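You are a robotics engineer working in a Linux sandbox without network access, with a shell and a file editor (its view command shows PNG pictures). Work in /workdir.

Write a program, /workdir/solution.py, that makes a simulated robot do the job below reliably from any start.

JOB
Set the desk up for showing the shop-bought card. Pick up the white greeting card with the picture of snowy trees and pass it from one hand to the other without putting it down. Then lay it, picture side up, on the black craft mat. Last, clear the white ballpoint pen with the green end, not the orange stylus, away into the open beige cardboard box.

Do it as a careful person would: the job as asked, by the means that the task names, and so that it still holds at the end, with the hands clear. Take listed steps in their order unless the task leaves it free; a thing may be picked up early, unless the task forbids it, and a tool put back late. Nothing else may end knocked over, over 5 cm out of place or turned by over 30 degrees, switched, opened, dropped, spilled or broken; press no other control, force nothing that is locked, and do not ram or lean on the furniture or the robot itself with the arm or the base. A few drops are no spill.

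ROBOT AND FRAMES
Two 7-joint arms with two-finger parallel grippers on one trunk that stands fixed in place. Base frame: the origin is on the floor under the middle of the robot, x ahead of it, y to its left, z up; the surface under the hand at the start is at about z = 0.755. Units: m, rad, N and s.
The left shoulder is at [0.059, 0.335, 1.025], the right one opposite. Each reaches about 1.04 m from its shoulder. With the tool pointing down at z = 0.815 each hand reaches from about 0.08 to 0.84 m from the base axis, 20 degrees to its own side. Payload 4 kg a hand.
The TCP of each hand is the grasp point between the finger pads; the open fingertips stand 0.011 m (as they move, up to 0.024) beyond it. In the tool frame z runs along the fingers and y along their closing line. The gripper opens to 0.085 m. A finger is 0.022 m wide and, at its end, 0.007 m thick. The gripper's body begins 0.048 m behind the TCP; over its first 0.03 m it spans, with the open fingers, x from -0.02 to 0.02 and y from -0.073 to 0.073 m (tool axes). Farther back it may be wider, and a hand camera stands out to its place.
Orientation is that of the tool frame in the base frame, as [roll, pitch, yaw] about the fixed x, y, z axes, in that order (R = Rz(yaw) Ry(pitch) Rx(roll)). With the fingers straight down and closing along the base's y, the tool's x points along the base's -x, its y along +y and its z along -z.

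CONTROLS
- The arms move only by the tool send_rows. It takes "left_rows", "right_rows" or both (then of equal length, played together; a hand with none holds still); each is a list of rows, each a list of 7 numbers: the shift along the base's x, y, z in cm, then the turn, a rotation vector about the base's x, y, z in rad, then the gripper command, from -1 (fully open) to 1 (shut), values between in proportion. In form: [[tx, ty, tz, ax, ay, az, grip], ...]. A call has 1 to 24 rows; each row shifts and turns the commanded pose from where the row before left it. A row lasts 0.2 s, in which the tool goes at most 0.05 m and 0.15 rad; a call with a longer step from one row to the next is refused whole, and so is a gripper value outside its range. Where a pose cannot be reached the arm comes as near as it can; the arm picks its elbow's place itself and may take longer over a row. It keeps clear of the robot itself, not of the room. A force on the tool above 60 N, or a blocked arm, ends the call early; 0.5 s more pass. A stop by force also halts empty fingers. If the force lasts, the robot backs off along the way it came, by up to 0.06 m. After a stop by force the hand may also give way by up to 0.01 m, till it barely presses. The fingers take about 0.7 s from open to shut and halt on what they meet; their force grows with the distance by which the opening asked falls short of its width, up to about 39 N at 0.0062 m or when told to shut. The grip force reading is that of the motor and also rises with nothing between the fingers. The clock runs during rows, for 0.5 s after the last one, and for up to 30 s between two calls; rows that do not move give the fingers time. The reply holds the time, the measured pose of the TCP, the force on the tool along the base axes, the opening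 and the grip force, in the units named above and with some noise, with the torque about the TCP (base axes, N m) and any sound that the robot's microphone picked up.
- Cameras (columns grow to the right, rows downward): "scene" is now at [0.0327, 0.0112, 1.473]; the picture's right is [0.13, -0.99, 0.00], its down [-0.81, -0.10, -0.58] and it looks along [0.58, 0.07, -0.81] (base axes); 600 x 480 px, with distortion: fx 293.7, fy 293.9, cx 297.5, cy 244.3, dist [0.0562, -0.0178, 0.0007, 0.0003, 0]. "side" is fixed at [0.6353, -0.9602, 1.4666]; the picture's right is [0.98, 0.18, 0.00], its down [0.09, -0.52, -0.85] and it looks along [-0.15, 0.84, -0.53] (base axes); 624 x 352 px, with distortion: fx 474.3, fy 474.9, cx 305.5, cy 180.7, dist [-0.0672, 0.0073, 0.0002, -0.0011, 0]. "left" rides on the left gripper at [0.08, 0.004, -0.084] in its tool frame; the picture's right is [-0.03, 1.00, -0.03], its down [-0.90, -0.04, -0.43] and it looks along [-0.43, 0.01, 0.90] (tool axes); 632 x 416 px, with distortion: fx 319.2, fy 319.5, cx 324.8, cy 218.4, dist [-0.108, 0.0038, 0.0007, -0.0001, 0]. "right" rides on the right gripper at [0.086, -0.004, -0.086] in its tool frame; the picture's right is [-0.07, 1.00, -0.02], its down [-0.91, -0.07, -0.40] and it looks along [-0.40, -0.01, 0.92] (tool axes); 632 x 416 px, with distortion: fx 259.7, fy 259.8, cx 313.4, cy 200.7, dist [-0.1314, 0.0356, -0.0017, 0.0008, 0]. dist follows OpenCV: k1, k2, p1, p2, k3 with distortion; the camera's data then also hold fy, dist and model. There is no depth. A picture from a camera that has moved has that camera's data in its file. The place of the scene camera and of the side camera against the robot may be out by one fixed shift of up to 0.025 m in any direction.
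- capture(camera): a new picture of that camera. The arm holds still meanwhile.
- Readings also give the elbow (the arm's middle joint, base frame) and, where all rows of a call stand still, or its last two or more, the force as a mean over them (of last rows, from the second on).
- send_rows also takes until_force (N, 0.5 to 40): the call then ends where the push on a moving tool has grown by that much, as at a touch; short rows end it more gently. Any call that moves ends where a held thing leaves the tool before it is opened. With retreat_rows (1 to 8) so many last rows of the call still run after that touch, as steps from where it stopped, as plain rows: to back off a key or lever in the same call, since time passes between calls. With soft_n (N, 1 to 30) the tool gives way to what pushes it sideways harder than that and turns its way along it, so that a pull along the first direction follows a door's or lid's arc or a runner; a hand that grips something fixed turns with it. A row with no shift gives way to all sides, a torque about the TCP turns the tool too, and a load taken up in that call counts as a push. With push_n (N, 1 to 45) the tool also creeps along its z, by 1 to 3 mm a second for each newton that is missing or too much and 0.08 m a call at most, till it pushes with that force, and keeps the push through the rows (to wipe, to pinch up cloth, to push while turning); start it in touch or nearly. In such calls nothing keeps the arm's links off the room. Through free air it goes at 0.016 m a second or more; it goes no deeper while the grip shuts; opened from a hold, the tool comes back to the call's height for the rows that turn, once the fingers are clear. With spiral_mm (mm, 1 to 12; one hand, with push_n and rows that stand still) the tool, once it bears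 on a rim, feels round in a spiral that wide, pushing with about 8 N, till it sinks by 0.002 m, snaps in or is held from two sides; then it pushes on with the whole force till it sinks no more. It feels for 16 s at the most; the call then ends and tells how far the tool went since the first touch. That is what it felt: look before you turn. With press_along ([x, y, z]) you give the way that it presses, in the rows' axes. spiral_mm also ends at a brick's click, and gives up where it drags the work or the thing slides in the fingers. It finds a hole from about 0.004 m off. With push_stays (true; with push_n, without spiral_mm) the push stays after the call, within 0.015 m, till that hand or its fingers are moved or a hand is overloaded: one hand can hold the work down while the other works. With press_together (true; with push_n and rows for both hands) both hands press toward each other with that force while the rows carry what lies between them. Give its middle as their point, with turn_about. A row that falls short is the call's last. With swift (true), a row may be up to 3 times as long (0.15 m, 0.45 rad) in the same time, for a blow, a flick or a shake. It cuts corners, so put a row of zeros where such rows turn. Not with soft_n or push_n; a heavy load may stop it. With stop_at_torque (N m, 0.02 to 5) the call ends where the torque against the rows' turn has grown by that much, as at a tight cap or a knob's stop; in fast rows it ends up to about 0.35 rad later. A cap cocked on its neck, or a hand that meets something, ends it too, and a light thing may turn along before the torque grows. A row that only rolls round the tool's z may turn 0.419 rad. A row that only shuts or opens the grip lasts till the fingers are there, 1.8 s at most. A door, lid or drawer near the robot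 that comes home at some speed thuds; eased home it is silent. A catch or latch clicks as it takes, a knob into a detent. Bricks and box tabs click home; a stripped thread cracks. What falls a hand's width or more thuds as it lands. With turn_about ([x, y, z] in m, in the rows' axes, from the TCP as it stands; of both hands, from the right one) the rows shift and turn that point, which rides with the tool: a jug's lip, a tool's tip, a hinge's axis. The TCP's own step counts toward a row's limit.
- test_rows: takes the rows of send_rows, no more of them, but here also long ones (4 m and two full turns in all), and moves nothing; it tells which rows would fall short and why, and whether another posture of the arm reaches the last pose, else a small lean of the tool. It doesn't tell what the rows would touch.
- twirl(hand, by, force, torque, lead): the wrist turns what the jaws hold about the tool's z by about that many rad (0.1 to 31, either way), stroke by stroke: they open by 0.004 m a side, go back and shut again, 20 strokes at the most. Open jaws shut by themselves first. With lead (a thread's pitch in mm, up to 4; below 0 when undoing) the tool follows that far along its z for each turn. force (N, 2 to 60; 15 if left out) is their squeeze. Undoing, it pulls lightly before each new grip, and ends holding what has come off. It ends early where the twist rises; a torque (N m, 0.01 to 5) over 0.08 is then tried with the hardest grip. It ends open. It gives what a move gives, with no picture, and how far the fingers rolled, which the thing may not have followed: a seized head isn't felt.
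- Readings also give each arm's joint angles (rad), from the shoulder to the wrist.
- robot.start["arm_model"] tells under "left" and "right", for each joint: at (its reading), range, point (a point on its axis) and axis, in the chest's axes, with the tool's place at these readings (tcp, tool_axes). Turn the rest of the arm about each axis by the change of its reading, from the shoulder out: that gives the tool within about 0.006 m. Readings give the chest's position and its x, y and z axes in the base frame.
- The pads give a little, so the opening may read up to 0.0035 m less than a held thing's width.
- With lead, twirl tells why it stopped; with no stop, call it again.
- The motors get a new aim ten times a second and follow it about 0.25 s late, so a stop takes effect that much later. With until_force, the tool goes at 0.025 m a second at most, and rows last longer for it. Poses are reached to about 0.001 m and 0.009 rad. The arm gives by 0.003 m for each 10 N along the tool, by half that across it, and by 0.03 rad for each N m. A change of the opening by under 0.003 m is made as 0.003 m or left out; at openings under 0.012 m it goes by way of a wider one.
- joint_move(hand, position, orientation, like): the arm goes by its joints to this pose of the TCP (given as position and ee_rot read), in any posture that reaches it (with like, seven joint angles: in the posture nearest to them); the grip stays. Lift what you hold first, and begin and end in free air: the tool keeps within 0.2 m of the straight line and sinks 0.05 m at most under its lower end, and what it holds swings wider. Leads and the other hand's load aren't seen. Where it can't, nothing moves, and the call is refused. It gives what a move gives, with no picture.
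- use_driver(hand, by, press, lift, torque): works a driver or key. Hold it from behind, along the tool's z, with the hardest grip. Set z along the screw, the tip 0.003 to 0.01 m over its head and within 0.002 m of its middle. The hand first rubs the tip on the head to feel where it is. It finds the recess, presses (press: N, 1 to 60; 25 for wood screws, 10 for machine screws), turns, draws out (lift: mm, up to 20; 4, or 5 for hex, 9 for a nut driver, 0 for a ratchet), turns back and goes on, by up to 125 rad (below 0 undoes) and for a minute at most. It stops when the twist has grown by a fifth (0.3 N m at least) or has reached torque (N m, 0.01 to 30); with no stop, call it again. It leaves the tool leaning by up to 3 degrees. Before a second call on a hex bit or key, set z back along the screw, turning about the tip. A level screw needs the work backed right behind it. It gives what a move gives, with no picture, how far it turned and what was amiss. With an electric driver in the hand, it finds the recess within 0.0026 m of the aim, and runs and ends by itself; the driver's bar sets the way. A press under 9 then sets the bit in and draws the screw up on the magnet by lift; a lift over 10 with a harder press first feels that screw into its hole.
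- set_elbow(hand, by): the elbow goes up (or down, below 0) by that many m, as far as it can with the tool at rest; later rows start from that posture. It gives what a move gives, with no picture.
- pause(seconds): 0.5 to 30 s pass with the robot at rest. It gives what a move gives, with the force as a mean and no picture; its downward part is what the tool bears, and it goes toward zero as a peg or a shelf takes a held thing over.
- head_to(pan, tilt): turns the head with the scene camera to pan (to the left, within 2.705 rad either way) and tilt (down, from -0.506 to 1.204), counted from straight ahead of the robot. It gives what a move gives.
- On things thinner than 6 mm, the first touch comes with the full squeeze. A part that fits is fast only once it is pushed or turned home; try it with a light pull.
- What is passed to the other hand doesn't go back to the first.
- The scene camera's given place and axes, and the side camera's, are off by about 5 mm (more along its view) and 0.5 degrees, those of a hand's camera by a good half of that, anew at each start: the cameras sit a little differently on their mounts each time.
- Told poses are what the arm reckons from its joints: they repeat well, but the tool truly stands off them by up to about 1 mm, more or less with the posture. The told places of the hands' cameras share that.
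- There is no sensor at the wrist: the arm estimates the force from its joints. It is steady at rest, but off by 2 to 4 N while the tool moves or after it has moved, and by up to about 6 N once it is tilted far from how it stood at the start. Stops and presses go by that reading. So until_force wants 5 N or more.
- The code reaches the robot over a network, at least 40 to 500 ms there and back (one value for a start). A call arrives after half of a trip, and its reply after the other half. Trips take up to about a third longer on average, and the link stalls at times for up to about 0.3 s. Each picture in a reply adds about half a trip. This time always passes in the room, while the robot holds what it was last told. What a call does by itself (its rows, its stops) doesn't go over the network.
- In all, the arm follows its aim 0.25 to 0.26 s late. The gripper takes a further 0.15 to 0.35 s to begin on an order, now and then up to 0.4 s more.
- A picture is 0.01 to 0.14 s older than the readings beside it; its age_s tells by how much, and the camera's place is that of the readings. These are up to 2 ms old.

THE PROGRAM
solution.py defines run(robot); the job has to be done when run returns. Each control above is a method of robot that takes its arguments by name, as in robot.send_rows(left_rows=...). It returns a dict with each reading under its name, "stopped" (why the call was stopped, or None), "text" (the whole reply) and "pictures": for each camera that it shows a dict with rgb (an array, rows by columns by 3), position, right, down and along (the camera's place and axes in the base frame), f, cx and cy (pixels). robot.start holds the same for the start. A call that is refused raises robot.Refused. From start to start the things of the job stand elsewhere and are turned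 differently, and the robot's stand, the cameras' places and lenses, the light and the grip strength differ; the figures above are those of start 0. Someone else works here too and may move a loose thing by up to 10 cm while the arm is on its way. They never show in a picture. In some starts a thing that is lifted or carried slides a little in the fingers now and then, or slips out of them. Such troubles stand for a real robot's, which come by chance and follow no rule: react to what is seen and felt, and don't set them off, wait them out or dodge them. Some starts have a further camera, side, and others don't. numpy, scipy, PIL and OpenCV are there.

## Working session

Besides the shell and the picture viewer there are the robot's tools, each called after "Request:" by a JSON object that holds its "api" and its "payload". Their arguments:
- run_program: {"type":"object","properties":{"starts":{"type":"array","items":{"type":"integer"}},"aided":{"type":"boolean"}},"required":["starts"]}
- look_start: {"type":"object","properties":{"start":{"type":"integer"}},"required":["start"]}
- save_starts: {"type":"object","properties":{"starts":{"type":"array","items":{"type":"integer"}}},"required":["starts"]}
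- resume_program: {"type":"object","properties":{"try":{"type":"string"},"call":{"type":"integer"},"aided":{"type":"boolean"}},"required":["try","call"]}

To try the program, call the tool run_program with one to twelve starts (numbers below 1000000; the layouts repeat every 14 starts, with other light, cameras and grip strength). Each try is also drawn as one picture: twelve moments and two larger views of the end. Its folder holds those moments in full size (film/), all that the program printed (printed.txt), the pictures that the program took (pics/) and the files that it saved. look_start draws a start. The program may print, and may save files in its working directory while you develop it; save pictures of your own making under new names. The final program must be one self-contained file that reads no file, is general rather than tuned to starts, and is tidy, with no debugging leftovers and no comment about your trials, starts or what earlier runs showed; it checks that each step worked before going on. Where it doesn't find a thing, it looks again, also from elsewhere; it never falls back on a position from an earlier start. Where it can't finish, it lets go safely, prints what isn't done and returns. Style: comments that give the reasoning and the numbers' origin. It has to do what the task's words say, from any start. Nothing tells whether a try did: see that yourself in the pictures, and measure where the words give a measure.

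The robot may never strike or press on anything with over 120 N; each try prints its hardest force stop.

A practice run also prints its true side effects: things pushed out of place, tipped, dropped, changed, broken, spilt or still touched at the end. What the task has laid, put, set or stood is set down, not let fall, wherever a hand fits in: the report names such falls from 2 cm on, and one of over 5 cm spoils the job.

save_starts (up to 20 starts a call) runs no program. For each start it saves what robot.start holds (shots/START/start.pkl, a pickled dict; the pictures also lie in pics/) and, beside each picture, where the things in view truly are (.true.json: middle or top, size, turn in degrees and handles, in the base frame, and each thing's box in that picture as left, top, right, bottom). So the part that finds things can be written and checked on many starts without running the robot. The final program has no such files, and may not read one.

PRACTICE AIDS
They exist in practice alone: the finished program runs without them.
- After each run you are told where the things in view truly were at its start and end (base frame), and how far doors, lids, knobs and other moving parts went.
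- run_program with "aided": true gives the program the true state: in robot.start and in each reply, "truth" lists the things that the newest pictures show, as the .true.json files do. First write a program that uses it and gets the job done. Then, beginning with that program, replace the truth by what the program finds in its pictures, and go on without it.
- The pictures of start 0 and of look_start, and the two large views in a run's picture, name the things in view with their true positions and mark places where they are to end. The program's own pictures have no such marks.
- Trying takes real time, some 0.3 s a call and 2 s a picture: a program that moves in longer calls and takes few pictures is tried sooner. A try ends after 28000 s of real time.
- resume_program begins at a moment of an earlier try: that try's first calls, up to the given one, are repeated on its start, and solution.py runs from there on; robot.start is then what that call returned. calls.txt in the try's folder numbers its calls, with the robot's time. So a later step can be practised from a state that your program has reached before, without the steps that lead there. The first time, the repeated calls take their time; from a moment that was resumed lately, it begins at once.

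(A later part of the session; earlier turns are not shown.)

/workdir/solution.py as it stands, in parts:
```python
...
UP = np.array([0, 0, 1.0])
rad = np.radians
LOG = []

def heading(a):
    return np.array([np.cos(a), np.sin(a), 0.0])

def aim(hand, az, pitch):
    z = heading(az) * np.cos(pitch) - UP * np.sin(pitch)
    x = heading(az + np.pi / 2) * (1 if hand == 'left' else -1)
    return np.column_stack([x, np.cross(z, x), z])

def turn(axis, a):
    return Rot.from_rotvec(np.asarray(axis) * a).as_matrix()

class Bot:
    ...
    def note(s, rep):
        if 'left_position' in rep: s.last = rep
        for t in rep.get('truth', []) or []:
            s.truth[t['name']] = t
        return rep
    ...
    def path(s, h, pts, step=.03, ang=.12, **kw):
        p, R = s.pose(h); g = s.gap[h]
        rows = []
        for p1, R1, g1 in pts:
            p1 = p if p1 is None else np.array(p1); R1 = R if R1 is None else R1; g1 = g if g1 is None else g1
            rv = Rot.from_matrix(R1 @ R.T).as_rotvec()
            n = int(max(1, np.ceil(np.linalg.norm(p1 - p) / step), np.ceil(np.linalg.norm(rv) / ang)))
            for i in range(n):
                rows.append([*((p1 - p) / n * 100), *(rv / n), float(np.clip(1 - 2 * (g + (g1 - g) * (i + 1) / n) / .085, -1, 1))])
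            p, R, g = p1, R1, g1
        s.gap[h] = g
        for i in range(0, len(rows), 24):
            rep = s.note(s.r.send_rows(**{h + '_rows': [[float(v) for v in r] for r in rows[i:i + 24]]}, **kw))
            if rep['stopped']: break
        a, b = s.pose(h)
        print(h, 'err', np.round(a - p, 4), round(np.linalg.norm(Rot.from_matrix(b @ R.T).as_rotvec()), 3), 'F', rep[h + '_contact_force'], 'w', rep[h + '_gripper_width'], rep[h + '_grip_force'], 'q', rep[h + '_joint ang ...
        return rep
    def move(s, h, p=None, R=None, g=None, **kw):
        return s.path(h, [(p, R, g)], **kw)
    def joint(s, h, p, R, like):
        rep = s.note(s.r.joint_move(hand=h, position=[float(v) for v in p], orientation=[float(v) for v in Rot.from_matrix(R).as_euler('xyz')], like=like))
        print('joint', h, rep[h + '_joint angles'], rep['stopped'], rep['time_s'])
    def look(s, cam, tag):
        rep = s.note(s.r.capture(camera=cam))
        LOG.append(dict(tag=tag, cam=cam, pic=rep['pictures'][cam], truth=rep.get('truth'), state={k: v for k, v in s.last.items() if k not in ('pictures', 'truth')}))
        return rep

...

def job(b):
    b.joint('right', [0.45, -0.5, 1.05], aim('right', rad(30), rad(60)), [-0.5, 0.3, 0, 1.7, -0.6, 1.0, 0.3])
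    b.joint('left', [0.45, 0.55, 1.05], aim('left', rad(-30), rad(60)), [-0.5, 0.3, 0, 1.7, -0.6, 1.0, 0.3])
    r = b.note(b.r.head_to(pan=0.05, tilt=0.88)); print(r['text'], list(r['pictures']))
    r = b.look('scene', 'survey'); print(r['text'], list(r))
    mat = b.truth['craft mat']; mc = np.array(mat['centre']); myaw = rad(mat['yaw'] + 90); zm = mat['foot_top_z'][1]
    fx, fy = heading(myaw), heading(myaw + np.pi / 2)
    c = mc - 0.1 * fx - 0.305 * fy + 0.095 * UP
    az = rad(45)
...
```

View /workdir/pics/v.png

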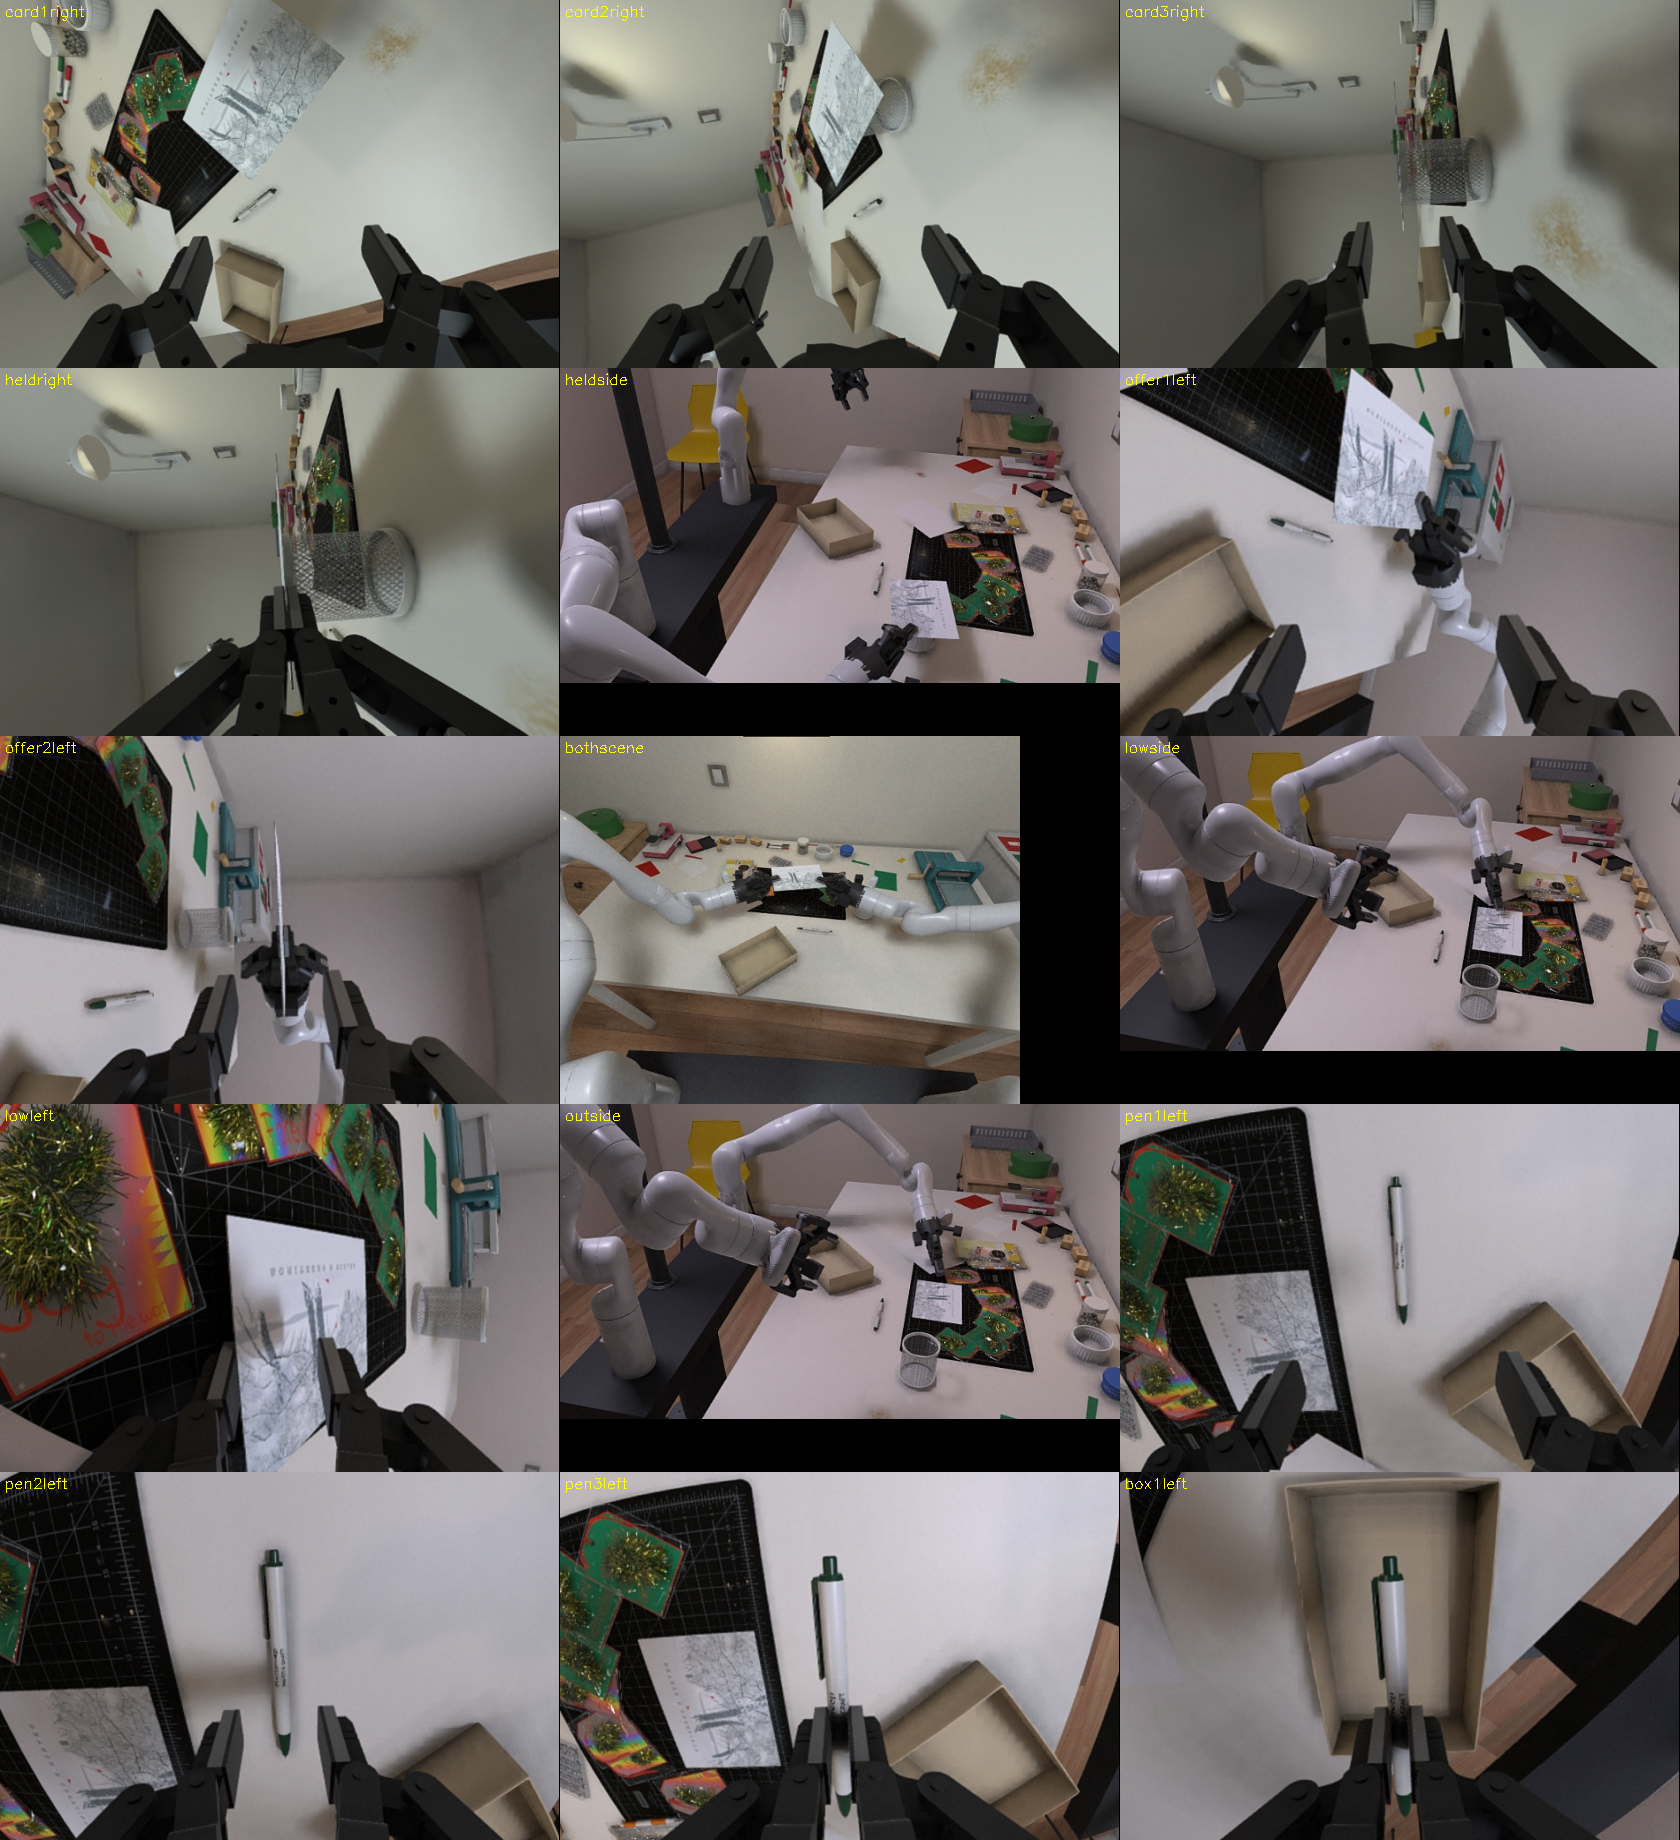

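```bash
cd /workdir && python3 - <<'E'
s=open('solution.py').read()
a=s.index("def job(b):")
s=s[:a]
s=s.replace("""        print(h, 'err',""","""        if rep['stopped'] or np.linalg.norm(a - p) > .003 or 'sound' in rep['text'] or 'heard' in rep['text']: print('!!!', rep['text'], [k for k in rep if not k.startswith(('left', 'right'))])
        if 0: print(h, 'err',""")
s=s.replace("""        print('joint'""","""        if 0: print('joint'""")
s+='''
def view(b, h, target, az, pitch, dist, tag):
    R = aim(h, az, pitch)
    b.move(h, np.array(target) - R @ [-0.01, 0, dist], R, 0.085, step=0.045, ang=0.14)
    b.look(h, tag)

def tc(b, tag, exp=None):
    t = b.truth['winter card']
    print(tag, t['centre'], t['yaw'], t['tilt'], '' if exp is None else np.round(np.array(t['centre']) - exp, 3), b.last['left_gripper_width'], b.last['right_gripper_width'])

def job(b):
    b.joint('right', [0.45, -0.5, 1.05], aim('right', rad(30), rad(60)), [-0.5, 0.3, 0, 1.7, -0.6, 1.0, 0.3])
    b.joint('left', [0.45, 0.55, 1.05], aim('left', rad(-30), rad(60)), [-0.5, 0.3, 0, 1.7, -0.6, 1.0, 0.3])
    r = b.note(b.r.head_to(pan=0.05, tilt=0.88))
    r = b.look('scene', 'survey')
    r = b.move('right', g=0); print('empty', r['right_gripper_width'], r['right_grip_force'])
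    mat = b.truth['craft mat']; mc = np.array(mat['centre']); myaw = rad(mat['yaw'] + 90); zm = mat['foot_top_z'][1]
    fx, fy = heading(myaw), heading(myaw + np.pi / 2)
    view(b, 'left', mc - 0.04 * fx, rad(0), rad(60), 0.25, 'mat')
    goal = mc - 0.07 * fx; goal[2] = zm
    R = aim('left', rad(-20), rad(70))
    b.move('left', goal - 0.024 * R[:, 2] + 0.015 * UP, R, 0, step=0.045)
    f0 = b.last['left_contact_force']
    r = b.move('left', goal - 0.024 * R[:, 2] - 0.015 * UP, R, step=0.0015, until_force=6)
    p, R = b.pose('left')
    print('touch', round((p + 0.024 * R[:, 2])[2] - zm, 4), f0, r['left_contact_force'], r['left_gripper_width'], r['left_grip_force'])
    b.move('left', p + 0.05 * UP)
    b.move('left', [0.5, 0.4, 1.05], aim('left', rad(-50), rad(45)), 0.085, step=0.045)
    c = mc - 0.1 * fx - 0.305 * fy + 0.095 * UP
    az = rad(45)
    view(b, 'right', c, az, rad(65), 0.2, 'card1')
    tc(b, 'card1'); c = np.array(b.truth['winter card']['centre'])
    view(b, 'right', c, az, rad(25), 0.19, 'card2')
    tc(b, 'card2')
    card = b.truth['winter card']; c = np.array(card['centre']); psi = rad(card['yaw'] % 180)
    u, v = heading(psi), heading(psi - np.pi / 2)
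    az = np.clip(psi - rad(40), rad(35), rad(60))
    tip = c - (0.089 - 0.027) * u - 0.02 * v
    tcp = tip - 0.024 * heading(az) + 0.002 * UP
    R = aim('right', az, 0)
    b.move('right', tcp - 0.08 * heading(az), R, 0.04)
    b.move('right', tcp, R, step=0.01)
    b.look('right', 'card4')
    b.look('scene', 'card4'); tc(b, 'card4')
    r = b.move('right', tcp, R, 0.0)
    p, R = b.pose('right')
    c_t, u_t = R.T @ (c - p), R.T @ u; c_t[1] = 0
    if b.move('right', tcp + 0.1 * UP, R, step=0.015)['stopped']:
        b.look('scene', 'lost'); b.look('right', 'lost'); return
    SK = rad(20)
    d = psi - az
    azr = rad(90) - (d + SK) / 2
    psi2 = azr + d
    R = aim('right', azr, 0)
    c2 = np.array([0.68, mc[1] * 0.6, c[2] + 0.1])
    if b.move('right', c2 - R @ c_t, R)['stopped']:
        b.look('scene', 'lost'); b.look('right', 'lost'); return
    azl = psi2 - np.pi + SK
    view(b, 'left', c2, azl, rad(40), 0.19, 'offer')
    tc(b, 'offer %.0f' % np.degrees(psi2), c2)
    c2 = np.array(b.truth['winter card']['centre']); psi2 = rad(b.truth['winter card']['yaw'] % 180)
    azl = psi2 - np.pi + SK
    u2 = heading(psi2)
    p, R = b.pose('right')
    c2[2] = p[2]
    tl = c2 + (0.089 - 0.027) * u2 - 0.024 * heading(azl)
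    RL = aim('left', azl, 0)
    b.move('left', tl - 0.07 * heading(azl), RL, 0.04)
    b.move('left', tl, RL, step=0.01)
    r = b.move('left', tl, RL, 0.0); print('both', r['left_contact_force'], r['right_contact_force'])
    b.move('right', g=0.04)
    b.move('right', p - 0.08 * R[:, 2], step=0.015)
    view(b, 'right', goal + 0.06 * UP, rad(45), rad(45), 0.32, 'passed')
    tc(b, 'passed', c2)
    p, R = b.pose('left')
    c_t = R.T @ (c2 - p)
    R0 = aim('left', myaw - np.pi / 2 + SK, 0)
    far = goal - 0.089 * fy
    def tilted(th):
        return turn(fx, th)
    th = rad(22)
    R1 = tilted(th) @ R0
    p1 = far + tilted(th) @ (0.089 * fy) - R1 @ c_t
    if b.move('left', p1 + 0.03 * UP, R1)['stopped']:
        b.look('scene', 'lost'); b.look('right', 'lost'); return
    b.look('right', 'hover'); tc(b, 'hover', p1 + 0.03 * UP + R1 @ c_t)
    b.move('left', p1 + 0.001 * UP, R1, step=0.008)
    G = 0.035
    def pose(card_tilt, tool_tilt, gap, depth):
        Rt = tilted(tool_tilt) @ R0
        edge = far + tilted(card_tilt) @ (0.178 * fy)
        n = tilted(tool_tilt) @ UP
        tip = edge - depth * (tilted(tool_tilt) @ fy)
        return tip + n * gap / 2 - 0.023 * Rt[:, 2], Rt, gap
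    th2 = rad(40)
    end = np.arcsin((0.003 + 0.003 + 0.007 * np.cos(th2) + 0.02 * np.sin(th2)) / 0.178)
    b.move('left', *pose(th, th + rad(3), G, 0.027), step=0.004)
    b.path('left', [pose(th + (end - th) * t, th + rad(3) + (th2 - th - rad(3)) * t, G, 0.027 - 0.007 * t) for t in np.linspace(0, 1, 12)[1:]])
    p, R = b.pose('left')
    b.move('left', p + 0.035 * fy, step=0.003)
    b.move('left', p + 0.05 * fy + 0.08 * UP)
    b.move('right', [0.45, -0.5, 1.05], aim('right', rad(30), rad(60)), step=0.045)
    view(b, 'left', goal, rad(-70), rad(60), 0.22, 'laid')
    b.look('scene', 'laid')
    tc(b, 'laid', goal)
    def tp(tag):
        print(tag, *[(b.truth[n]['centre'], b.truth[n]['yaw'], b.truth[n]['tilt']) for n in ('ballpoint pen', 'card box')])
    tp('laid')
    zt = zm - 0.003
    box = b.truth['card box']; bc = np.array(box['centre'])
    a = (box['yaw'] + 20) % 180 - 200
    view(b, 'left', bc, rad(a), rad(90), 0.24, 'box0'); tp('box0')
    pen = b.truth['ballpoint pen']; pc = np.array(pen['centre'])
    view(b, 'left', pc, rad(pen['yaw'] - 180), rad(90), 0.15, 'pen1'); tp('pen1')
    pen = b.truth['ballpoint pen']; pc = np.array(pen['centre'])
    Rp = aim('left', rad(pen['yaw'] - 180), rad(90))
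    b.move('left', pc + 0.07 * UP, Rp, 0.035)
    b.look('left', 'pen2'); tp('pen2')
    pen = b.truth['ballpoint pen']; pc = np.array(pen['centre'])
    Rp = aim('left', rad(pen['yaw'] - 180), rad(90))
    b.move('left', pc + 0.07 * UP, Rp, 0.035)
    b.move('left', [pc[0], pc[1], zt + 0.026], Rp, step=0.01)
    r = b.move('left', g=0); print('pen w', r['left_gripper_width'])
    if b.move('left', pc + 0.14 * UP, Rp, step=0.02)['stopped']:
        b.look('scene', 'lost'); b.look('left', 'lost'); return
    box = b.truth['card box']; bc = np.array(box['centre'])
    Rb = aim('left', rad(a), rad(90))
    if b.move('left', [bc[0], bc[1], zt + 0.2], Rb)['stopped']:
        b.look('scene', 'lost'); b.look('left', 'lost'); return
    b.look('left', 'box1'); tp('box1')
    box = b.truth['card box']; bc = np.array(box['centre'])
    Rb = aim('left', rad((box['yaw'] + 20) % 180 - 200), rad(90))
    b.move('left', [bc[0], bc[1], zt + 0.12], Rb)
    b.move('left', [bc[0], bc[1], zt + 0.031], Rb, step=0.01)
    b.move('left', g=0.03)
    b.move('left', [bc[0], bc[1], zt + 0.2], Rb)
    b.look('left', 'end'); tp('end')
'''
# keep the console short: details go to a file
s=s.replace("LOG = []","LOG = []\nOUT = open('out.txt', 'w')\ndef print(*a):\n    OUT.write(' '.join(map(str, a)) + '\\n'); OUT.flush()")
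open('solution.py','w').write(s)
E
cp solution.py dev/aided2.py
```

```text
(no output)
```

Request:
{"api": "run_program", "payload": {"starts": [1,2,3,4,5,6,7,8,9,10,11,12], "aided": true}}

```text
start 1: the program ran to its end; ended at 98 s after 59 calls; force stops 0; side effects: none; picture: runs/003_start1/film.png
truly, at the start (base frame, m): craft mat middle [0.753, 0.152, 0.751], turned -89.0 degrees; ballpoint pen middle [0.536, 0.052, 0.754], turned 1.0 degrees; card box middle [0.34, 0.109, 0.78], turned 91.0 degrees; cover of the winter card middle [0.66, -0.168, 0.849], turned to -0.0 degrees (shut 0.0, open 170.0); pen pot middle [0.658, -0.163, 0.799], turned -72.0 degrees
truly, at the end (base frame, m): craft mat middle [0.753, 0.152, 0.751], turned -89.0 degrees; ballpoint pen middle [0.341, 0.11, 0.758], turned 91.0 degrees; card box middle [0.34, 0.109, 0.78], turned 91.0 degrees; pen button middle [0.412, 0.11, 0.758], slid to -0.0 (shut 0.0, open 0.004); cover of the winter card middle [0.685, 0.147, 0.754], turned to -0.0 degrees (shut 0.0, open 170.0); press cover plate middle [0.764, -0.536, 0.792], turned to 0.0 degrees (shut 0.0, open 108.0); press bed middle [0.767, -0.535, 0.784], slid to 0.0 (shut 0.0, open 0.25); pen pot middle [0.658, -0.163, 0.799], turned -72.0 degrees
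truly, parts that move: cover of the winter card turns from 0 (shut) to 170 (open) degrees: -0 at the start, -0 to -0 on the way, -0 at the end; press cover plate turns from 0 (shut) to 108 (open) degrees: 0 at the start, 0 to 0 on the way, 0 at the end; press bed slides from 0 (shut) to 250 (open) mm: 0 at the start, 0 to 0 on the way, 0 at the end; press crank turns from 0 (shut) to 1800 (open) degrees: 0 at the start, 0 to 0 on the way, 0 at the end; press roller turns from 0 (shut) to 360 (open) degrees: -0 at the start, -0 to -0 on the way, -0 at the end; pen button slides from 0 (shut) to 4 (open) mm: -0 at the start, -0 to -0 on the way, -0 at the end

start 2: the program ran to its end; ended at 123 s after 59 calls; force stops 0; side effects: none; picture: runs/003_start2/film.png
truly, at the start (base frame, m): craft mat middle [0.806, 0.09, 0.759], turned -93.0 degrees; ballpoint pen middle [0.583, 0.005, 0.762], turned -3.0 degrees; card box middle [0.44, 0.26, 0.786], turned 86.0 degrees
truly, at the end (base frame, m): craft mat middle [0.806, 0.09, 0.759], turned -93.0 degrees; ballpoint pen middle [0.439, 0.263, 0.766], turned 86.0 degrees; card box middle [0.44, 0.26, 0.786], turned 86.0 degrees; pen button middle [0.509, 0.256, 0.766], slid to -0.0 (shut 0.0, open 0.004); paper sheet middle [0.701, 0.352, 0.759], its own corners [[0.687, 0.48, 0.758], [0.579, 0.391, 0.758], [0.715, 0.224, 0.761], [0.823, 0.312, 0.761]], 100% lying open; paper sheet middle [0.704, 0.356, 0.76], its own corners [[0.688, 0.484, 0.758], [0.581, 0.393, 0.758], [0.721, 0.229, 0.761], [0.827, 0.319, 0.761]], 100% lying open; cover of the winter card middle [0.735, 0.088, 0.761], turned to -0.0 degrees (shut 0.0, open 170.0); press cover plate middle [0.77, -0.598, 0.8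], turned to 0.0 degrees (shut 0.0, open 108.0); gift tag middle [0.81, 0.226, 0.766], turned -80.0 degrees; press bed middle [0.773, -0.597, 0.792], slid to 0.0 (shut 0.0, open 0.25)
truly, parts that move: press cover plate turns from 0 (shut) to 108 (open) degrees: 0 at the start, 0 to 0 on the way, 0 at the end; press bed slides from 0 (shut) to 250 (open) mm: 0 at the start, 0 to 0 on the way, 0 at the end; cover of the winter card turns from 0 (shut) to 170 (open) degrees: -0 at the start, -0 to -0 on the way, -0 at the end; press crank turns from 0 (shut) to 1800 (open) degrees: 0 at the start, 0 to 0 on the way, 0 at the end; roller bearings slides from 0 (shut) to 3 (open) mm: -0 at the start, -0 to -0 on the way, -0 at the end; press roller turns from 0 (shut) to 360 (open) degrees: -0 at the start, -0 to -0 on the way, -0 at the end; pen button slides from 0 (shut) to 4 (open) mm: -0 at the start, -0 to -0 on the way, -0 at the end

start 3: the program ran to its end; ended at 115 s after 59 calls; force stops 0; side effects: none; picture: runs/003_start3/film.png
truly, at the start (base frame, m): winter card middle [0.658, -0.266, 0.849], turned -87.0 degrees; craft mat middle [0.765, 0.036, 0.753], turned -92.0 degrees; ballpoint pen middle [0.543, -0.052, 0.756], turned -2.0 degrees; card box middle [0.383, 0.373, 0.781], turned -68.0 degrees; paper sheet middle [0.657, 0.296, 0.753], its own corners [[0.641, 0.423, 0.752], [0.534, 0.334, 0.752], [0.672, 0.168, 0.755], [0.779, 0.258, 0.755]], 100% lying open; paper sheet middle [0.66, 0.3, 0.754], its own corners [[0.641, 0.428, 0.752], [0.536, 0.336, 0.752], [0.678, 0.173, 0.755], [0.783, 0.265, 0.755]], 100% lying open
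truly, at the end (base frame, m): craft mat middle [0.765, 0.036, 0.753], turned -92.0 degrees; ballpoint pen middle [0.382, 0.374, 0.76], turned 112.0 degrees; card box middle [0.383, 0.373, 0.781], turned -68.0 degrees; pen button middle [0.448, 0.399, 0.76], slid to -0.0 (shut 0.0, open 0.004); paper sheet middle [0.657, 0.296, 0.753], its own corners [[0.641, 0.423, 0.752], [0.534, 0.334, 0.752], [0.672, 0.168, 0.755], [0.779, 0.258, 0.755]], 100% lying open; paper sheet middle [0.66, 0.3, 0.754], its own corners [[0.641, 0.428, 0.752], [0.536, 0.336, 0.752], [0.678, 0.173, 0.755], [0.783, 0.265, 0.755]], 100% lying open; pen pot middle [0.661, -0.271, 0.8], turned -83.0 degrees; press cover plate middle [0.739, -0.653, 0.794], turned to 0.0 degrees (shut 0.0, open 108.0); press bed middle [0.741, -0.652, 0.786], slid to 0.0 (shut 0.0, open 0.25)
truly, parts that move: cover of the winter card turns from 0 (shut) to 170 (open) degrees: -0 at the start, -0 to -0 on the way, -0 at the end; press cover plate turns from 0 (shut) to 108 (open) degrees: 0 at the start, 0 to 0 on the way, 0 at the end; press bed slides from 0 (shut) to 250 (open) mm: 0 at the start, 0 to 0 on the way, 0 at the end; press crank turns from 0 (shut) to 1800 (open) degrees: 0 at the start, 0 to 0 on the way, 0 at the end; press roller turns from 0 (shut) to 360 (open) degrees: -0 at the start, -0 to -0 on the way, -0 at the end; pen button slides from 0 (shut) to 4 (open) mm: -0 at the start, -0 to -0 on the way, -0 at the end

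start 4: the program ran to its end; ended at 103 s after 59 calls; force stops 0; side effects: none; picture: runs/003_start4/film.png
truly, at the start (base frame, m): winter card middle [0.758, -0.113, 0.868], turned 61.0 degrees; craft mat middle [0.811, 0.201, 0.769], turned -83.0 degrees; ballpoint pen middle [0.606, 0.078, 0.773], turned 7.0 degrees; card box middle [0.415, 0.248, 0.796], turned -172.0 degrees; paper sheet middle [0.663, 0.44, 0.77], its own corners [[0.627, 0.564, 0.768], [0.536, 0.458, 0.768], [0.699, 0.316, 0.771], [0.79, 0.422, 0.771]], 100% lying open; paper sheet middle [0.665, 0.445, 0.77], its own corners [[0.627, 0.568, 0.768], [0.538, 0.46, 0.768], [0.703, 0.322, 0.771], [0.793, 0.429, 0.771]], 100% lying open; gift tag middle [0.792, 0.335, 0.776], turned -70.0 degrees
truly, at the end (base frame, m): winter card middle [0.742, 0.188, 0.772], turned 98.0 degrees; craft mat middle [0.811, 0.201, 0.769], turned -83.0 degrees; ballpoint pen middle [0.416, 0.248, 0.776], turned 8.0 degrees; card box middle [0.415, 0.248, 0.796], turned -172.0 degrees; pen button middle [0.424, 0.178, 0.777], slid to -0.0 (shut 0.0, open 0.004); paper sheet middle [0.663, 0.44, 0.77], its own corners [[0.627, 0.564, 0.768], [0.536, 0.458, 0.768], [0.699, 0.316, 0.771], [0.79, 0.422, 0.771]], 100% lying open; paper sheet middle [0.665, 0.445, 0.77], its own corners [[0.627, 0.568, 0.768], [0.538, 0.46, 0.768], [0.703, 0.322, 0.771], [0.793, 0.429, 0.771]], 100% lying open; cover of the winter card middle [0.742, 0.188, 0.772], turned to -0.0 degrees (shut 0.0, open 170.0); gift tag middle [0.792, 0.335, 0.776], turned -70.0 degrees
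truly, parts that move: cover of the winter card turns from 0 (shut) to 170 (open) degrees: -0 at the start, -0 to -0 on the way, -0 at the end; press crank turns from 0 (shut) to 1800 (open) degrees: 0 at the start, 0 to 0 on the way, 0 at the end; press cover plate turns from 0 (shut) to 108 (open) degrees: 0 at the start, 0 to 0 on the way, 0 at the end; press bed slides from 0 (shut) to 250 (open) mm: 0 at the start, 0 to 0 on the way, 0 at the end; pen button slides from 0 (shut) to 4 (open) mm: -0 at the start, -0 to -0 on the way, -0 at the end

start 5: the program ran to its end; ended at 111 s after 59 calls; force stops 0; side effects: none; picture: runs/003_start5/film.png
truly, at the start (base frame, m): winter card middle [0.664, -0.265, 0.846], turned -99.0 degrees; craft mat middle [0.769, 0.026, 0.756], turned -93.0 degrees; ballpoint pen middle [0.546, -0.058, 0.759], turned -3.0 degrees; card box middle [0.378, 0.153, 0.786], turned 53.0 degrees
truly, at the end (base frame, m): craft mat middle [0.769, 0.026, 0.756], turned -93.0 degrees; ballpoint pen middle [0.38, 0.153, 0.763], turned 53.0 degrees; card box middle [0.378, 0.153, 0.786], turned 53.0 degrees; pen button middle [0.435, 0.11, 0.763], slid to -0.0 (shut 0.0, open 0.004); paper sheet middle [0.665, 0.288, 0.756], its own corners [[0.652, 0.416, 0.754], [0.543, 0.328, 0.754], [0.678, 0.16, 0.757], [0.787, 0.248, 0.757]], 100% lying open; paper sheet middle [0.668, 0.292, 0.756], its own corners [[0.652, 0.42, 0.755], [0.545, 0.33, 0.755], [0.684, 0.165, 0.758], [0.791, 0.255, 0.758]], 100% lying open; cover of the winter card middle [0.699, 0.023, 0.758], turned to -0.0 degrees (shut 0.0, open 170.0); pen pot middle [0.664, -0.265, 0.8], turned -99.0 degrees; press cover plate middle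 [0.731, -0.662, 0.797], turned to 0.0 degrees (shut 0.0, open 108.0); press bed middle [0.733, -0.661, 0.789], slid to 0.0 (shut 0.0, open 0.25); gift tag middle [0.774, 0.162, 0.763], turned -80.0 degrees
truly, parts that move: cover of the winter card turns from 0 (shut) to 170 (open) degrees: -0 at the start, -0 to -0 on the way, -0 at the end; press cover plate turns from 0 (shut) to 108 (open) degrees: 0 at the start, 0 to 0 on the way, 0 at the end; press bed slides from 0 (shut) to 250 (open) mm: 0 at the start, 0 to 0 on the way, 0 at the end; press crank turns from 0 (shut) to 1800 (open) degrees: 0 at the start, 0 to 0 on the way, 0 at the end; roller bearings slides from 0 (shut) to 3 (open) mm: -0 at the start, -0 to -0 on the way, -0 at the end; press roller turns from 0 (shut) to 360 (open) degrees: -0 at the start, -0 to -0 on the way, -0 at the end; pen button slides from 0 (shut) to 4 (open) mm: -0 at the start, -0 to -0 on the way, -0 at the end

start 6: the program crashed; ended at 38 s after 13 calls; force stops 0; side effects: none; picture: runs/003_start6/film.png
truly, at the start (base frame, m): craft mat middle [0.763, -0.026, 0.758], turned -96.0 degrees; ballpoint pen middle [0.535, -0.099, 0.761], turned -6.0 degrees; card box middle [0.464, 0.362, 0.787], turned -178.0 degrees; paper sheet middle [0.672, 0.24, 0.758], its own corners [[0.665, 0.369, 0.757], [0.552, 0.287, 0.757], [0.679, 0.112, 0.76], [0.792, 0.194, 0.76]], 100% lying open; paper sheet middle [0.675, 0.245, 0.759], its own corners [[0.666, 0.373, 0.757], [0.554, 0.288, 0.757], [0.685, 0.116, 0.76], [0.796, 0.201, 0.76]], 100% lying open
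truly, at the end (base frame, m): craft mat middle [0.763, -0.026, 0.758], turned -96.0 degrees; ballpoint pen middle [0.535, -0.099, 0.761], turned -6.0 degrees; card box middle [0.464, 0.362, 0.787], turned -178.0 degrees; cover of the winter card middle [0.642, -0.308, 0.862], turned to -0.0 degrees (shut 0.0, open 170.0); pen pot middle [0.64, -0.308, 0.809], turned -90.0 degrees; gift tag middle [0.72, -0.199, 0.766], turned -130.0 degrees; paper sheet middle [0.675, 0.245, 0.759], its own corners [[0.666, 0.373, 0.757], [0.554, 0.288, 0.757], [0.685, 0.116, 0.76], [0.796, 0.201, 0.76]], 100% lying open; paper sheet middle [0.672, 0.24, 0.758], its own corners [[0.665, 0.369, 0.757], [0.552, 0.287, 0.757], [0.679, 0.112, 0.76], [0.792, 0.194, 0.76]], 100% lying open; press crank middle [0.83, -0.601, 0.806], turned to 0.0 degrees (shut 0.0, open 1800.0); card panel middle [0.848, -0.508, 0.757], turned -61.0 degrees; gift tag middle [0.803, -0.18, 0.764], turned -137.0 degrees; press cover plate middle [0.69, -0.711, 0.799], turned to 0.0 degrees (shut 0.0, open 108.0); press bed middle [0.693, -0.711, 0.791], slid to 0.0 (shut 0.0, open 0.25)
truly, parts that move: cover of the winter card turns from 0 (shut) to 170 (open) degrees: -0 at the start, -0 to -0 on the way, -0 at the end; press cover plate turns from 0 (shut) to 108 (open) degrees: 0 at the start, 0 to 0 on the way, 0 at the end; press bed slides from 0 (shut) to 250 (open) mm: 0 at the start, 0 to 0 on the way, 0 at the end; press crank turns from 0 (shut) to 1800 (open) degrees: 0 at the start, 0 to 0 on the way, 0 at the end
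Traceback (most recent call last):
  File "solution.py", line 67, in run
    job(Bot(robot))
    ~~~^^^^^^^^^^^^
  File "solution.py", line 102, in job
    tc(b, 'card1'); c = np.array(b.truth['winter card']['centre'])
    ~~^^^^^^^^^^^^
  File "solution.py", line 78, in tc
    t = b.truth['winter card']
        ~~~~~~~^^^^^^^^^^^^^^^
KeyError: 'winter card'

start 7: the program ran to its end; ended at 112 s after 59 calls; force stops 0; side effects: none; picture: runs/003_start7/film.png
truly, at the start (base frame, m): winter card middle [0.676, -0.275, 0.865], turned 51.0 degrees; craft mat middle [0.8, 0.027, 0.762], turned -94.0 degrees; ballpoint pen middle [0.576, -0.056, 0.765], turned -4.0 degrees; card box middle [0.447, 0.134, 0.792], turned -168.0 degrees; paper sheet middle [0.698, 0.289, 0.762], its own corners [[0.685, 0.417, 0.761], [0.576, 0.331, 0.761], [0.71, 0.161, 0.764], [0.82, 0.248, 0.764]], 100% lying open; paper sheet middle [0.701, 0.294, 0.763], its own corners [[0.686, 0.421, 0.761], [0.578, 0.332, 0.761], [0.716, 0.166, 0.764], [0.824, 0.255, 0.764]], 100% lying open
truly, at the end (base frame, m): winter card middle [0.729, 0.026, 0.764], turned 86.0 degrees; craft mat middle [0.8, 0.027, 0.762], turned -94.0 degrees; ballpoint pen middle [0.448, 0.134, 0.769], turned 12.0 degrees; card box middle [0.447, 0.134, 0.792], turned -168.0 degrees; pen button middle [0.461, 0.064, 0.77], slid to -0.0 (shut 0.0, open 0.004); paper sheet middle [0.698, 0.289, 0.762], its own corners [[0.685, 0.417, 0.761], [0.576, 0.331, 0.761], [0.71, 0.161, 0.764], [0.82, 0.248, 0.764]], 100% lying open; paper sheet middle [0.701, 0.294, 0.763], its own corners [[0.686, 0.421, 0.761], [0.578, 0.332, 0.761], [0.716, 0.166, 0.764], [0.824, 0.255, 0.764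]], 100% lying open; cover of the winter card middle [0.729, 0.026, 0.764], turned to -0.0 degrees (shut 0.0, open 170.0); pen pot middle [0.678, -0.27, 0.813], turned -95.0 degrees; gift tag middle [0.805, 0.163, 0.769], turned -80.0 degrees; press cover plate middle [0.757, -0.661, 0.803], turned to 0.0 degrees (shut 0.0, open 108.0); press bed middle [0.759, -0.66, 0.795], slid to 0.0 (shut 0.0, open 0.25)
truly, parts that move: cover of the winter card turns from 0 (shut) to 170 (open) degrees: -0 at the start, -0 to -0 on the way, -0 at the end; press cover plate turns from 0 (shut) to 108 (open) degrees: 0 at the start, 0 to 0 on the way, 0 at the end; press bed slides from 0 (shut) to 250 (open) mm: 0 at the start, 0 to 0 on the way, 0 at the end; press crank turns from 0 (shut) to 1800 (open) degrees: 0 at the start, 0 to 0 on the way, 0 at the end; press roller turns from 0 (shut) to 360 (open) degrees: -0 at the start, -0 to -0 on the way, -0 at the end; pen button slides from 0 (shut) to 4 (open) mm: -0 at the start, -0 to -0 on the way, -0 at the end

start 8: the program ran to its end; ended at 105 s after 59 calls; force stops 0; side effects: none; picture: runs/003_start8/film.png
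truly, at the start (base frame, m): craft mat middle [0.84, 0.105, 0.769], turned -91.0 degrees; ballpoint pen middle [0.621, 0.01, 0.772], turned -1.0 degrees; card box middle [0.475, 0.352, 0.797], turned -148.0 degrees
truly, at the end (base frame, m): craft mat middle [0.84, 0.105, 0.769], turned -91.0 degrees; ballpoint pen middle [0.476, 0.352, 0.776], turned 32.0 degrees; card box middle [0.475, 0.352, 0.797], turned -148.0 degrees; pen button middle [0.512, 0.292, 0.776], slid to -0.0 (shut 0.0, open 0.004); paper sheet middle [0.724, 0.361, 0.769], its own corners [[0.705, 0.488, 0.767], [0.6, 0.395, 0.767], [0.743, 0.234, 0.77], [0.848, 0.327, 0.77]], 100% lying open; paper sheet middle [0.727, 0.366, 0.769], its own corners [[0.705, 0.492, 0.768], [0.602, 0.397, 0.768], [0.749, 0.239, 0.771], [0.852, 0.334, 0.771]], 100% lying open; gift tag middle [0.837, 0.24, 0.776], turned -76.0 degrees; cover of the winter card middle [0.77, 0.102, 0.772], turned to -0.0 degrees (shut 0.0, open 170.0)
truly, parts that move: cover of the winter card turns from 0 (shut) to 170 (open) degrees: -0 at the start, -0 to -0 on the way, -0 at the end; press crank turns from 0 (shut) to 1800 (open) degrees: 0 at the start, 0 to 0 on the way, 0 at the end; press cover plate turns from 0 (shut) to 108 (open) degrees: 0 at the start, 0 to 0 on the way, 0 at the end; press bed slides from 0 (shut) to 250 (open) mm: 0 at the start, 0 to 0 on the way, 0 at the end; roller bearings slides from 0 (shut) to 3 (open) mm: -0 at the start, -0 to -0 on the way, -0 at the end; press roller turns from 0 (shut) to 360 (open) degrees: -0 at the start, -0 to -0 on the way, -0 at the end; pen button slides from 0 (shut) to 4 (open) mm: -0 at the start, -0 to -0 on the way, -0 at the end

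start 9: the program ran to its end; ended at 113 s after 59 calls; force stops 0; side effects: none; picture: runs/003_start9/film.png
truly, at the start (base frame, m): craft mat middle [0.823, 0.237, 0.757], turned -83.0 degrees; ballpoint pen middle [0.618, 0.114, 0.76], turned 7.0 degrees; card box middle [0.422, 0.178, 0.786], turned -7.0 degrees; cover of the winter card middle [0.766, -0.074, 0.848], turned to -0.0 degrees (shut 0.0, open 170.0); pen pot middle [0.766, -0.074, 0.801], turned -73.0 degrees
truly, at the end (base frame, m): winter card middle [0.754, 0.221, 0.76], turned -82.0 degrees; craft mat middle [0.823, 0.237, 0.757], turned -83.0 degrees; ballpoint pen middle [0.424, 0.177, 0.765], turned -8.0 degrees; card box middle [0.422, 0.178, 0.786], turned -7.0 degrees; pen button middle [0.414, 0.107, 0.765], slid to -0.0 (shut 0.0, open 0.004); cover of the winter card middle [0.754, 0.221, 0.76], turned to -0.0 degrees (shut 0.0, open 170.0); paper sheet middle [0.674, 0.476, 0.757], its own corners [[0.638, 0.599, 0.756], [0.547, 0.493, 0.756], [0.71, 0.352, 0.759], [0.802, 0.458, 0.759]], 100% lying open; paper sheet middle [0.677, 0.48, 0.758], its own corners [[0.638, 0.603, 0.756], [0.549, 0.495, 0.756], [0.715, 0.358, 0.759], [0.804, 0.465, 0.759]], 100% lying open
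truly, parts that move: cover of the winter card turns from 0 (shut) to 170 (open) degrees: -0 at the start, -0 to -0 on the way, -0 at the end; press crank turns from 0 (shut) to 1800 (open) degrees: 0 at the start, 0 to 0 on the way, 0 at the end; press cover plate turns from 0 (shut) to 108 (open) degrees: 0 at the start, 0 to 0 on the way, 0 at the end; press bed slides from 0 (shut) to 250 (open) mm: 0 at the start, 0 to 0 on the way, 0 at the end; press roller turns from 0 (shut) to 360 (open) degrees: -0 at the start, -0 to -0 on the way, -0 at the end; pen button slides from 0 (shut) to 4 (open) mm: -0 at the start, -0 to -0 on the way, -0 at the end

start 10: the program ran to its end; ended at 98 s after 59 calls; force stops 0; side effects: none; picture: runs/003_start10/film.png
truly, at the start (base frame, m): winter card middle [0.668, -0.218, 0.846], turned -109.0 degrees; craft mat middle [0.761, 0.091, 0.753], turned -90.0 degrees; ballpoint pen middle [0.542, -0.005, 0.756], turned 0.0 degrees; card box middle [0.361, -0.006, 0.784], turned -94.0 degrees; cover of the winter card middle [0.668, -0.218, 0.847], turned to -0.0 degrees (shut 0.0, open 170.0); pen pot middle [0.668, -0.218, 0.799], turned -109.0 degrees
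truly, at the end (base frame, m): craft mat middle [0.761, 0.091, 0.753], turned -90.0 degrees; ballpoint pen middle [0.36, -0.005, 0.761], turned 85.0 degrees; card box middle [0.361, -0.006, 0.784], turned -94.0 degrees; pen button middle [0.43, -0.012, 0.761], slid to -0.0 (shut 0.0, open 0.004); cover of the winter card middle [0.691, 0.085, 0.756], turned to -0.0 degrees (shut 0.0, open 170.0); pen pot middle [0.668, -0.218, 0.799], turned -109.0 degrees; press cover plate middle [0.761, -0.598, 0.794], turned to 0.0 degrees (shut 0.0, open 108.0); press bed middle [0.763, -0.597, 0.786], slid to 0.0 (shut 0.0, open 0.25); gift tag middle [0.736, -0.085, 0.761], turned -124.0 degrees
truly, parts that move: cover of the winter card turns from 0 (shut) to 170 (open) degrees: -0 at the start, -0 to -0 on the way, -0 at the end; press cover plate turns from 0 (shut) to 108 (open) degrees: 0 at the start, 0 to 0 on the way, 0 at the end; press bed slides from 0 (shut) to 250 (open) mm: 0 at the start, 0 to 0 on the way, 0 at the end; press crank turns from 0 (shut) to 1800 (open) degrees: 0 at the start, 0 to 0 on the way, 0 at the end; roller bearings slides from 0 (shut) to 3 (open) mm: -0 at the start, -0 to -0 on the way, -0 at the end; pen button slides from 0 (shut) to 4 (open) mm: -0 at the start, -0 to -0 on the way, -0 at the end

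start 11: the program ran to its end; ended at 114 s after 59 calls; force stops 0; side effects: none; picture: runs/003_start11/film.png
truly, at the start (base frame, m): craft mat middle [0.825, 0.08, 0.764], turned -88.0 degrees; ballpoint pen middle [0.609, -0.023, 0.767], turned 2.0 degrees; card box middle [0.453, 0.357, 0.793], turned -30.0 degrees
truly, at the end (base frame, m): winter card middle [0.755, 0.072, 0.767], turned -88.0 degrees; craft mat middle [0.825, 0.08, 0.764], turned -88.0 degrees; ballpoint pen middle [0.451, 0.358, 0.771], turned 150.0 degrees; card box middle [0.453, 0.357, 0.793], turned -30.0 degrees; pen button middle [0.488, 0.418, 0.772], slid to -0.0 (shut 0.0, open 0.004); paper sheet middle [0.699, 0.332, 0.765], its own corners [[0.675, 0.458, 0.763], [0.574, 0.362, 0.763], [0.723, 0.206, 0.766], [0.824, 0.302, 0.766]], 100% lying open; paper sheet middle [0.702, 0.337, 0.765], its own corners [[0.675, 0.462, 0.763], [0.576, 0.363, 0.763], [0.729, 0.211, 0.766], [0.827, 0.31, 0.766]], 100% lying open; gift tag middle [0.818, 0.216, 0.773], turned -75.0 degrees
truly, parts that move: cover of the winter card turns from 0 (shut) to 170 (open) degrees: -0 at the start, -0 to -0 on the way, -0 at the end; press crank turns from 0 (shut) to 1800 (open) degrees: 0 at the start, 0 to 0 on the way, 0 at the end; press cover plate turns from 0 (shut) to 108 (open) degrees: 0 at the start, 0 to 0 on the way, 0 at the end; press bed slides from 0 (shut) to 250 (open) mm: 0 at the start, 0 to 0 on the way, 0 at the end; roller bearings slides from 0 (shut) to 3 (open) mm: -0 at the start, -0 to -0 on the way, -0 at the end; press roller turns from 0 (shut) to 360 (open) degrees: -0 at the start, -0 to -0 on the way, -0 at the end; pen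 button slides from 0 (shut) to 4 (open) mm: -0 at the start, -0 to -0 on the way, -0 at the end

start 12: the program ran to its end; ended at 103 s after 59 calls; force stops 0; side effects: none; picture: runs/003_start12/film.png
truly, at the start (base frame, m): winter card middle [0.702, -0.197, 0.852], turned -69.0 degrees; craft mat middle [0.803, 0.1, 0.755], turned -89.0 degrees; ballpoint pen middle [0.587, -0.003, 0.758], turned 1.0 degrees; card box middle [0.434, 0.066, 0.784], turned 152.0 degrees; cover of the winter card middle [0.702, -0.197, 0.852], turned to -0.0 degrees (shut 0.0, open 170.0); pen pot middle [0.699, -0.193, 0.802], turned -70.0 degrees; gift tag middle [0.783, -0.077, 0.762], turned -122.0 degrees
truly, at the end (base frame, m): winter card middle [0.733, 0.094, 0.757], turned -89.0 degrees; craft mat middle [0.803, 0.1, 0.755], turned -89.0 degrees; ballpoint pen middle [0.432, 0.067, 0.762], turned 152.0 degrees; card box middle [0.434, 0.066, 0.784], turned 152.0 degrees; pen button middle [0.466, 0.128, 0.762], slid to -0.0 (shut 0.0, open 0.004); cover of the winter card middle [0.733, 0.094, 0.758], turned to -0.0 degrees (shut 0.0, open 170.0); pen pot middle [0.699, -0.193, 0.802], turned -70.0 degrees; gift tag middle [0.783, -0.077, 0.762], turned -122.0 degrees; paper sheet middle [0.677, 0.352, 0.755], its own corners [[0.653, 0.479, 0.753], [0.552, 0.382, 0.753], [0.701, 0.226, 0.756], [0.802, 0.322, 0.756]], 100% lying open; paper sheet middle [0.68, 0.357, 0.755], its own corners [[0.653, 0.483, 0.754], [0.554, 0.384, 0.754], [0.706, 0.231, 0.757], [0.805, 0.33, 0.757]], 100% lying open; gift tag middle [0.795, 0.236, 0.762], turned -75.0 degrees
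truly, parts that move: cover of the winter card turns from 0 (shut) to 170 (open) degrees: -0 at the start, -0 to -0 on the way, -0 at the end; press crank turns from 0 (shut) to 1800 (open) degrees: 0 at the start, 0 to 0 on the way, 0 at the end; press cover plate turns from 0 (shut) to 108 (open) degrees: 0 at the start, 0 to 0 on the way, 0 at the end; press bed slides from 0 (shut) to 250 (open) mm: 0 at the start, 0 to 0 on the way, 0 at the end; press roller turns from 0 (shut) to 360 (open) degrees: -0 at the start, -0 to -0 on the way, -0 at the end; pen button slides from 0 (shut) to 4 (open) mm: -0 at the start, -0 to -0 on the way, -0 at the end
```

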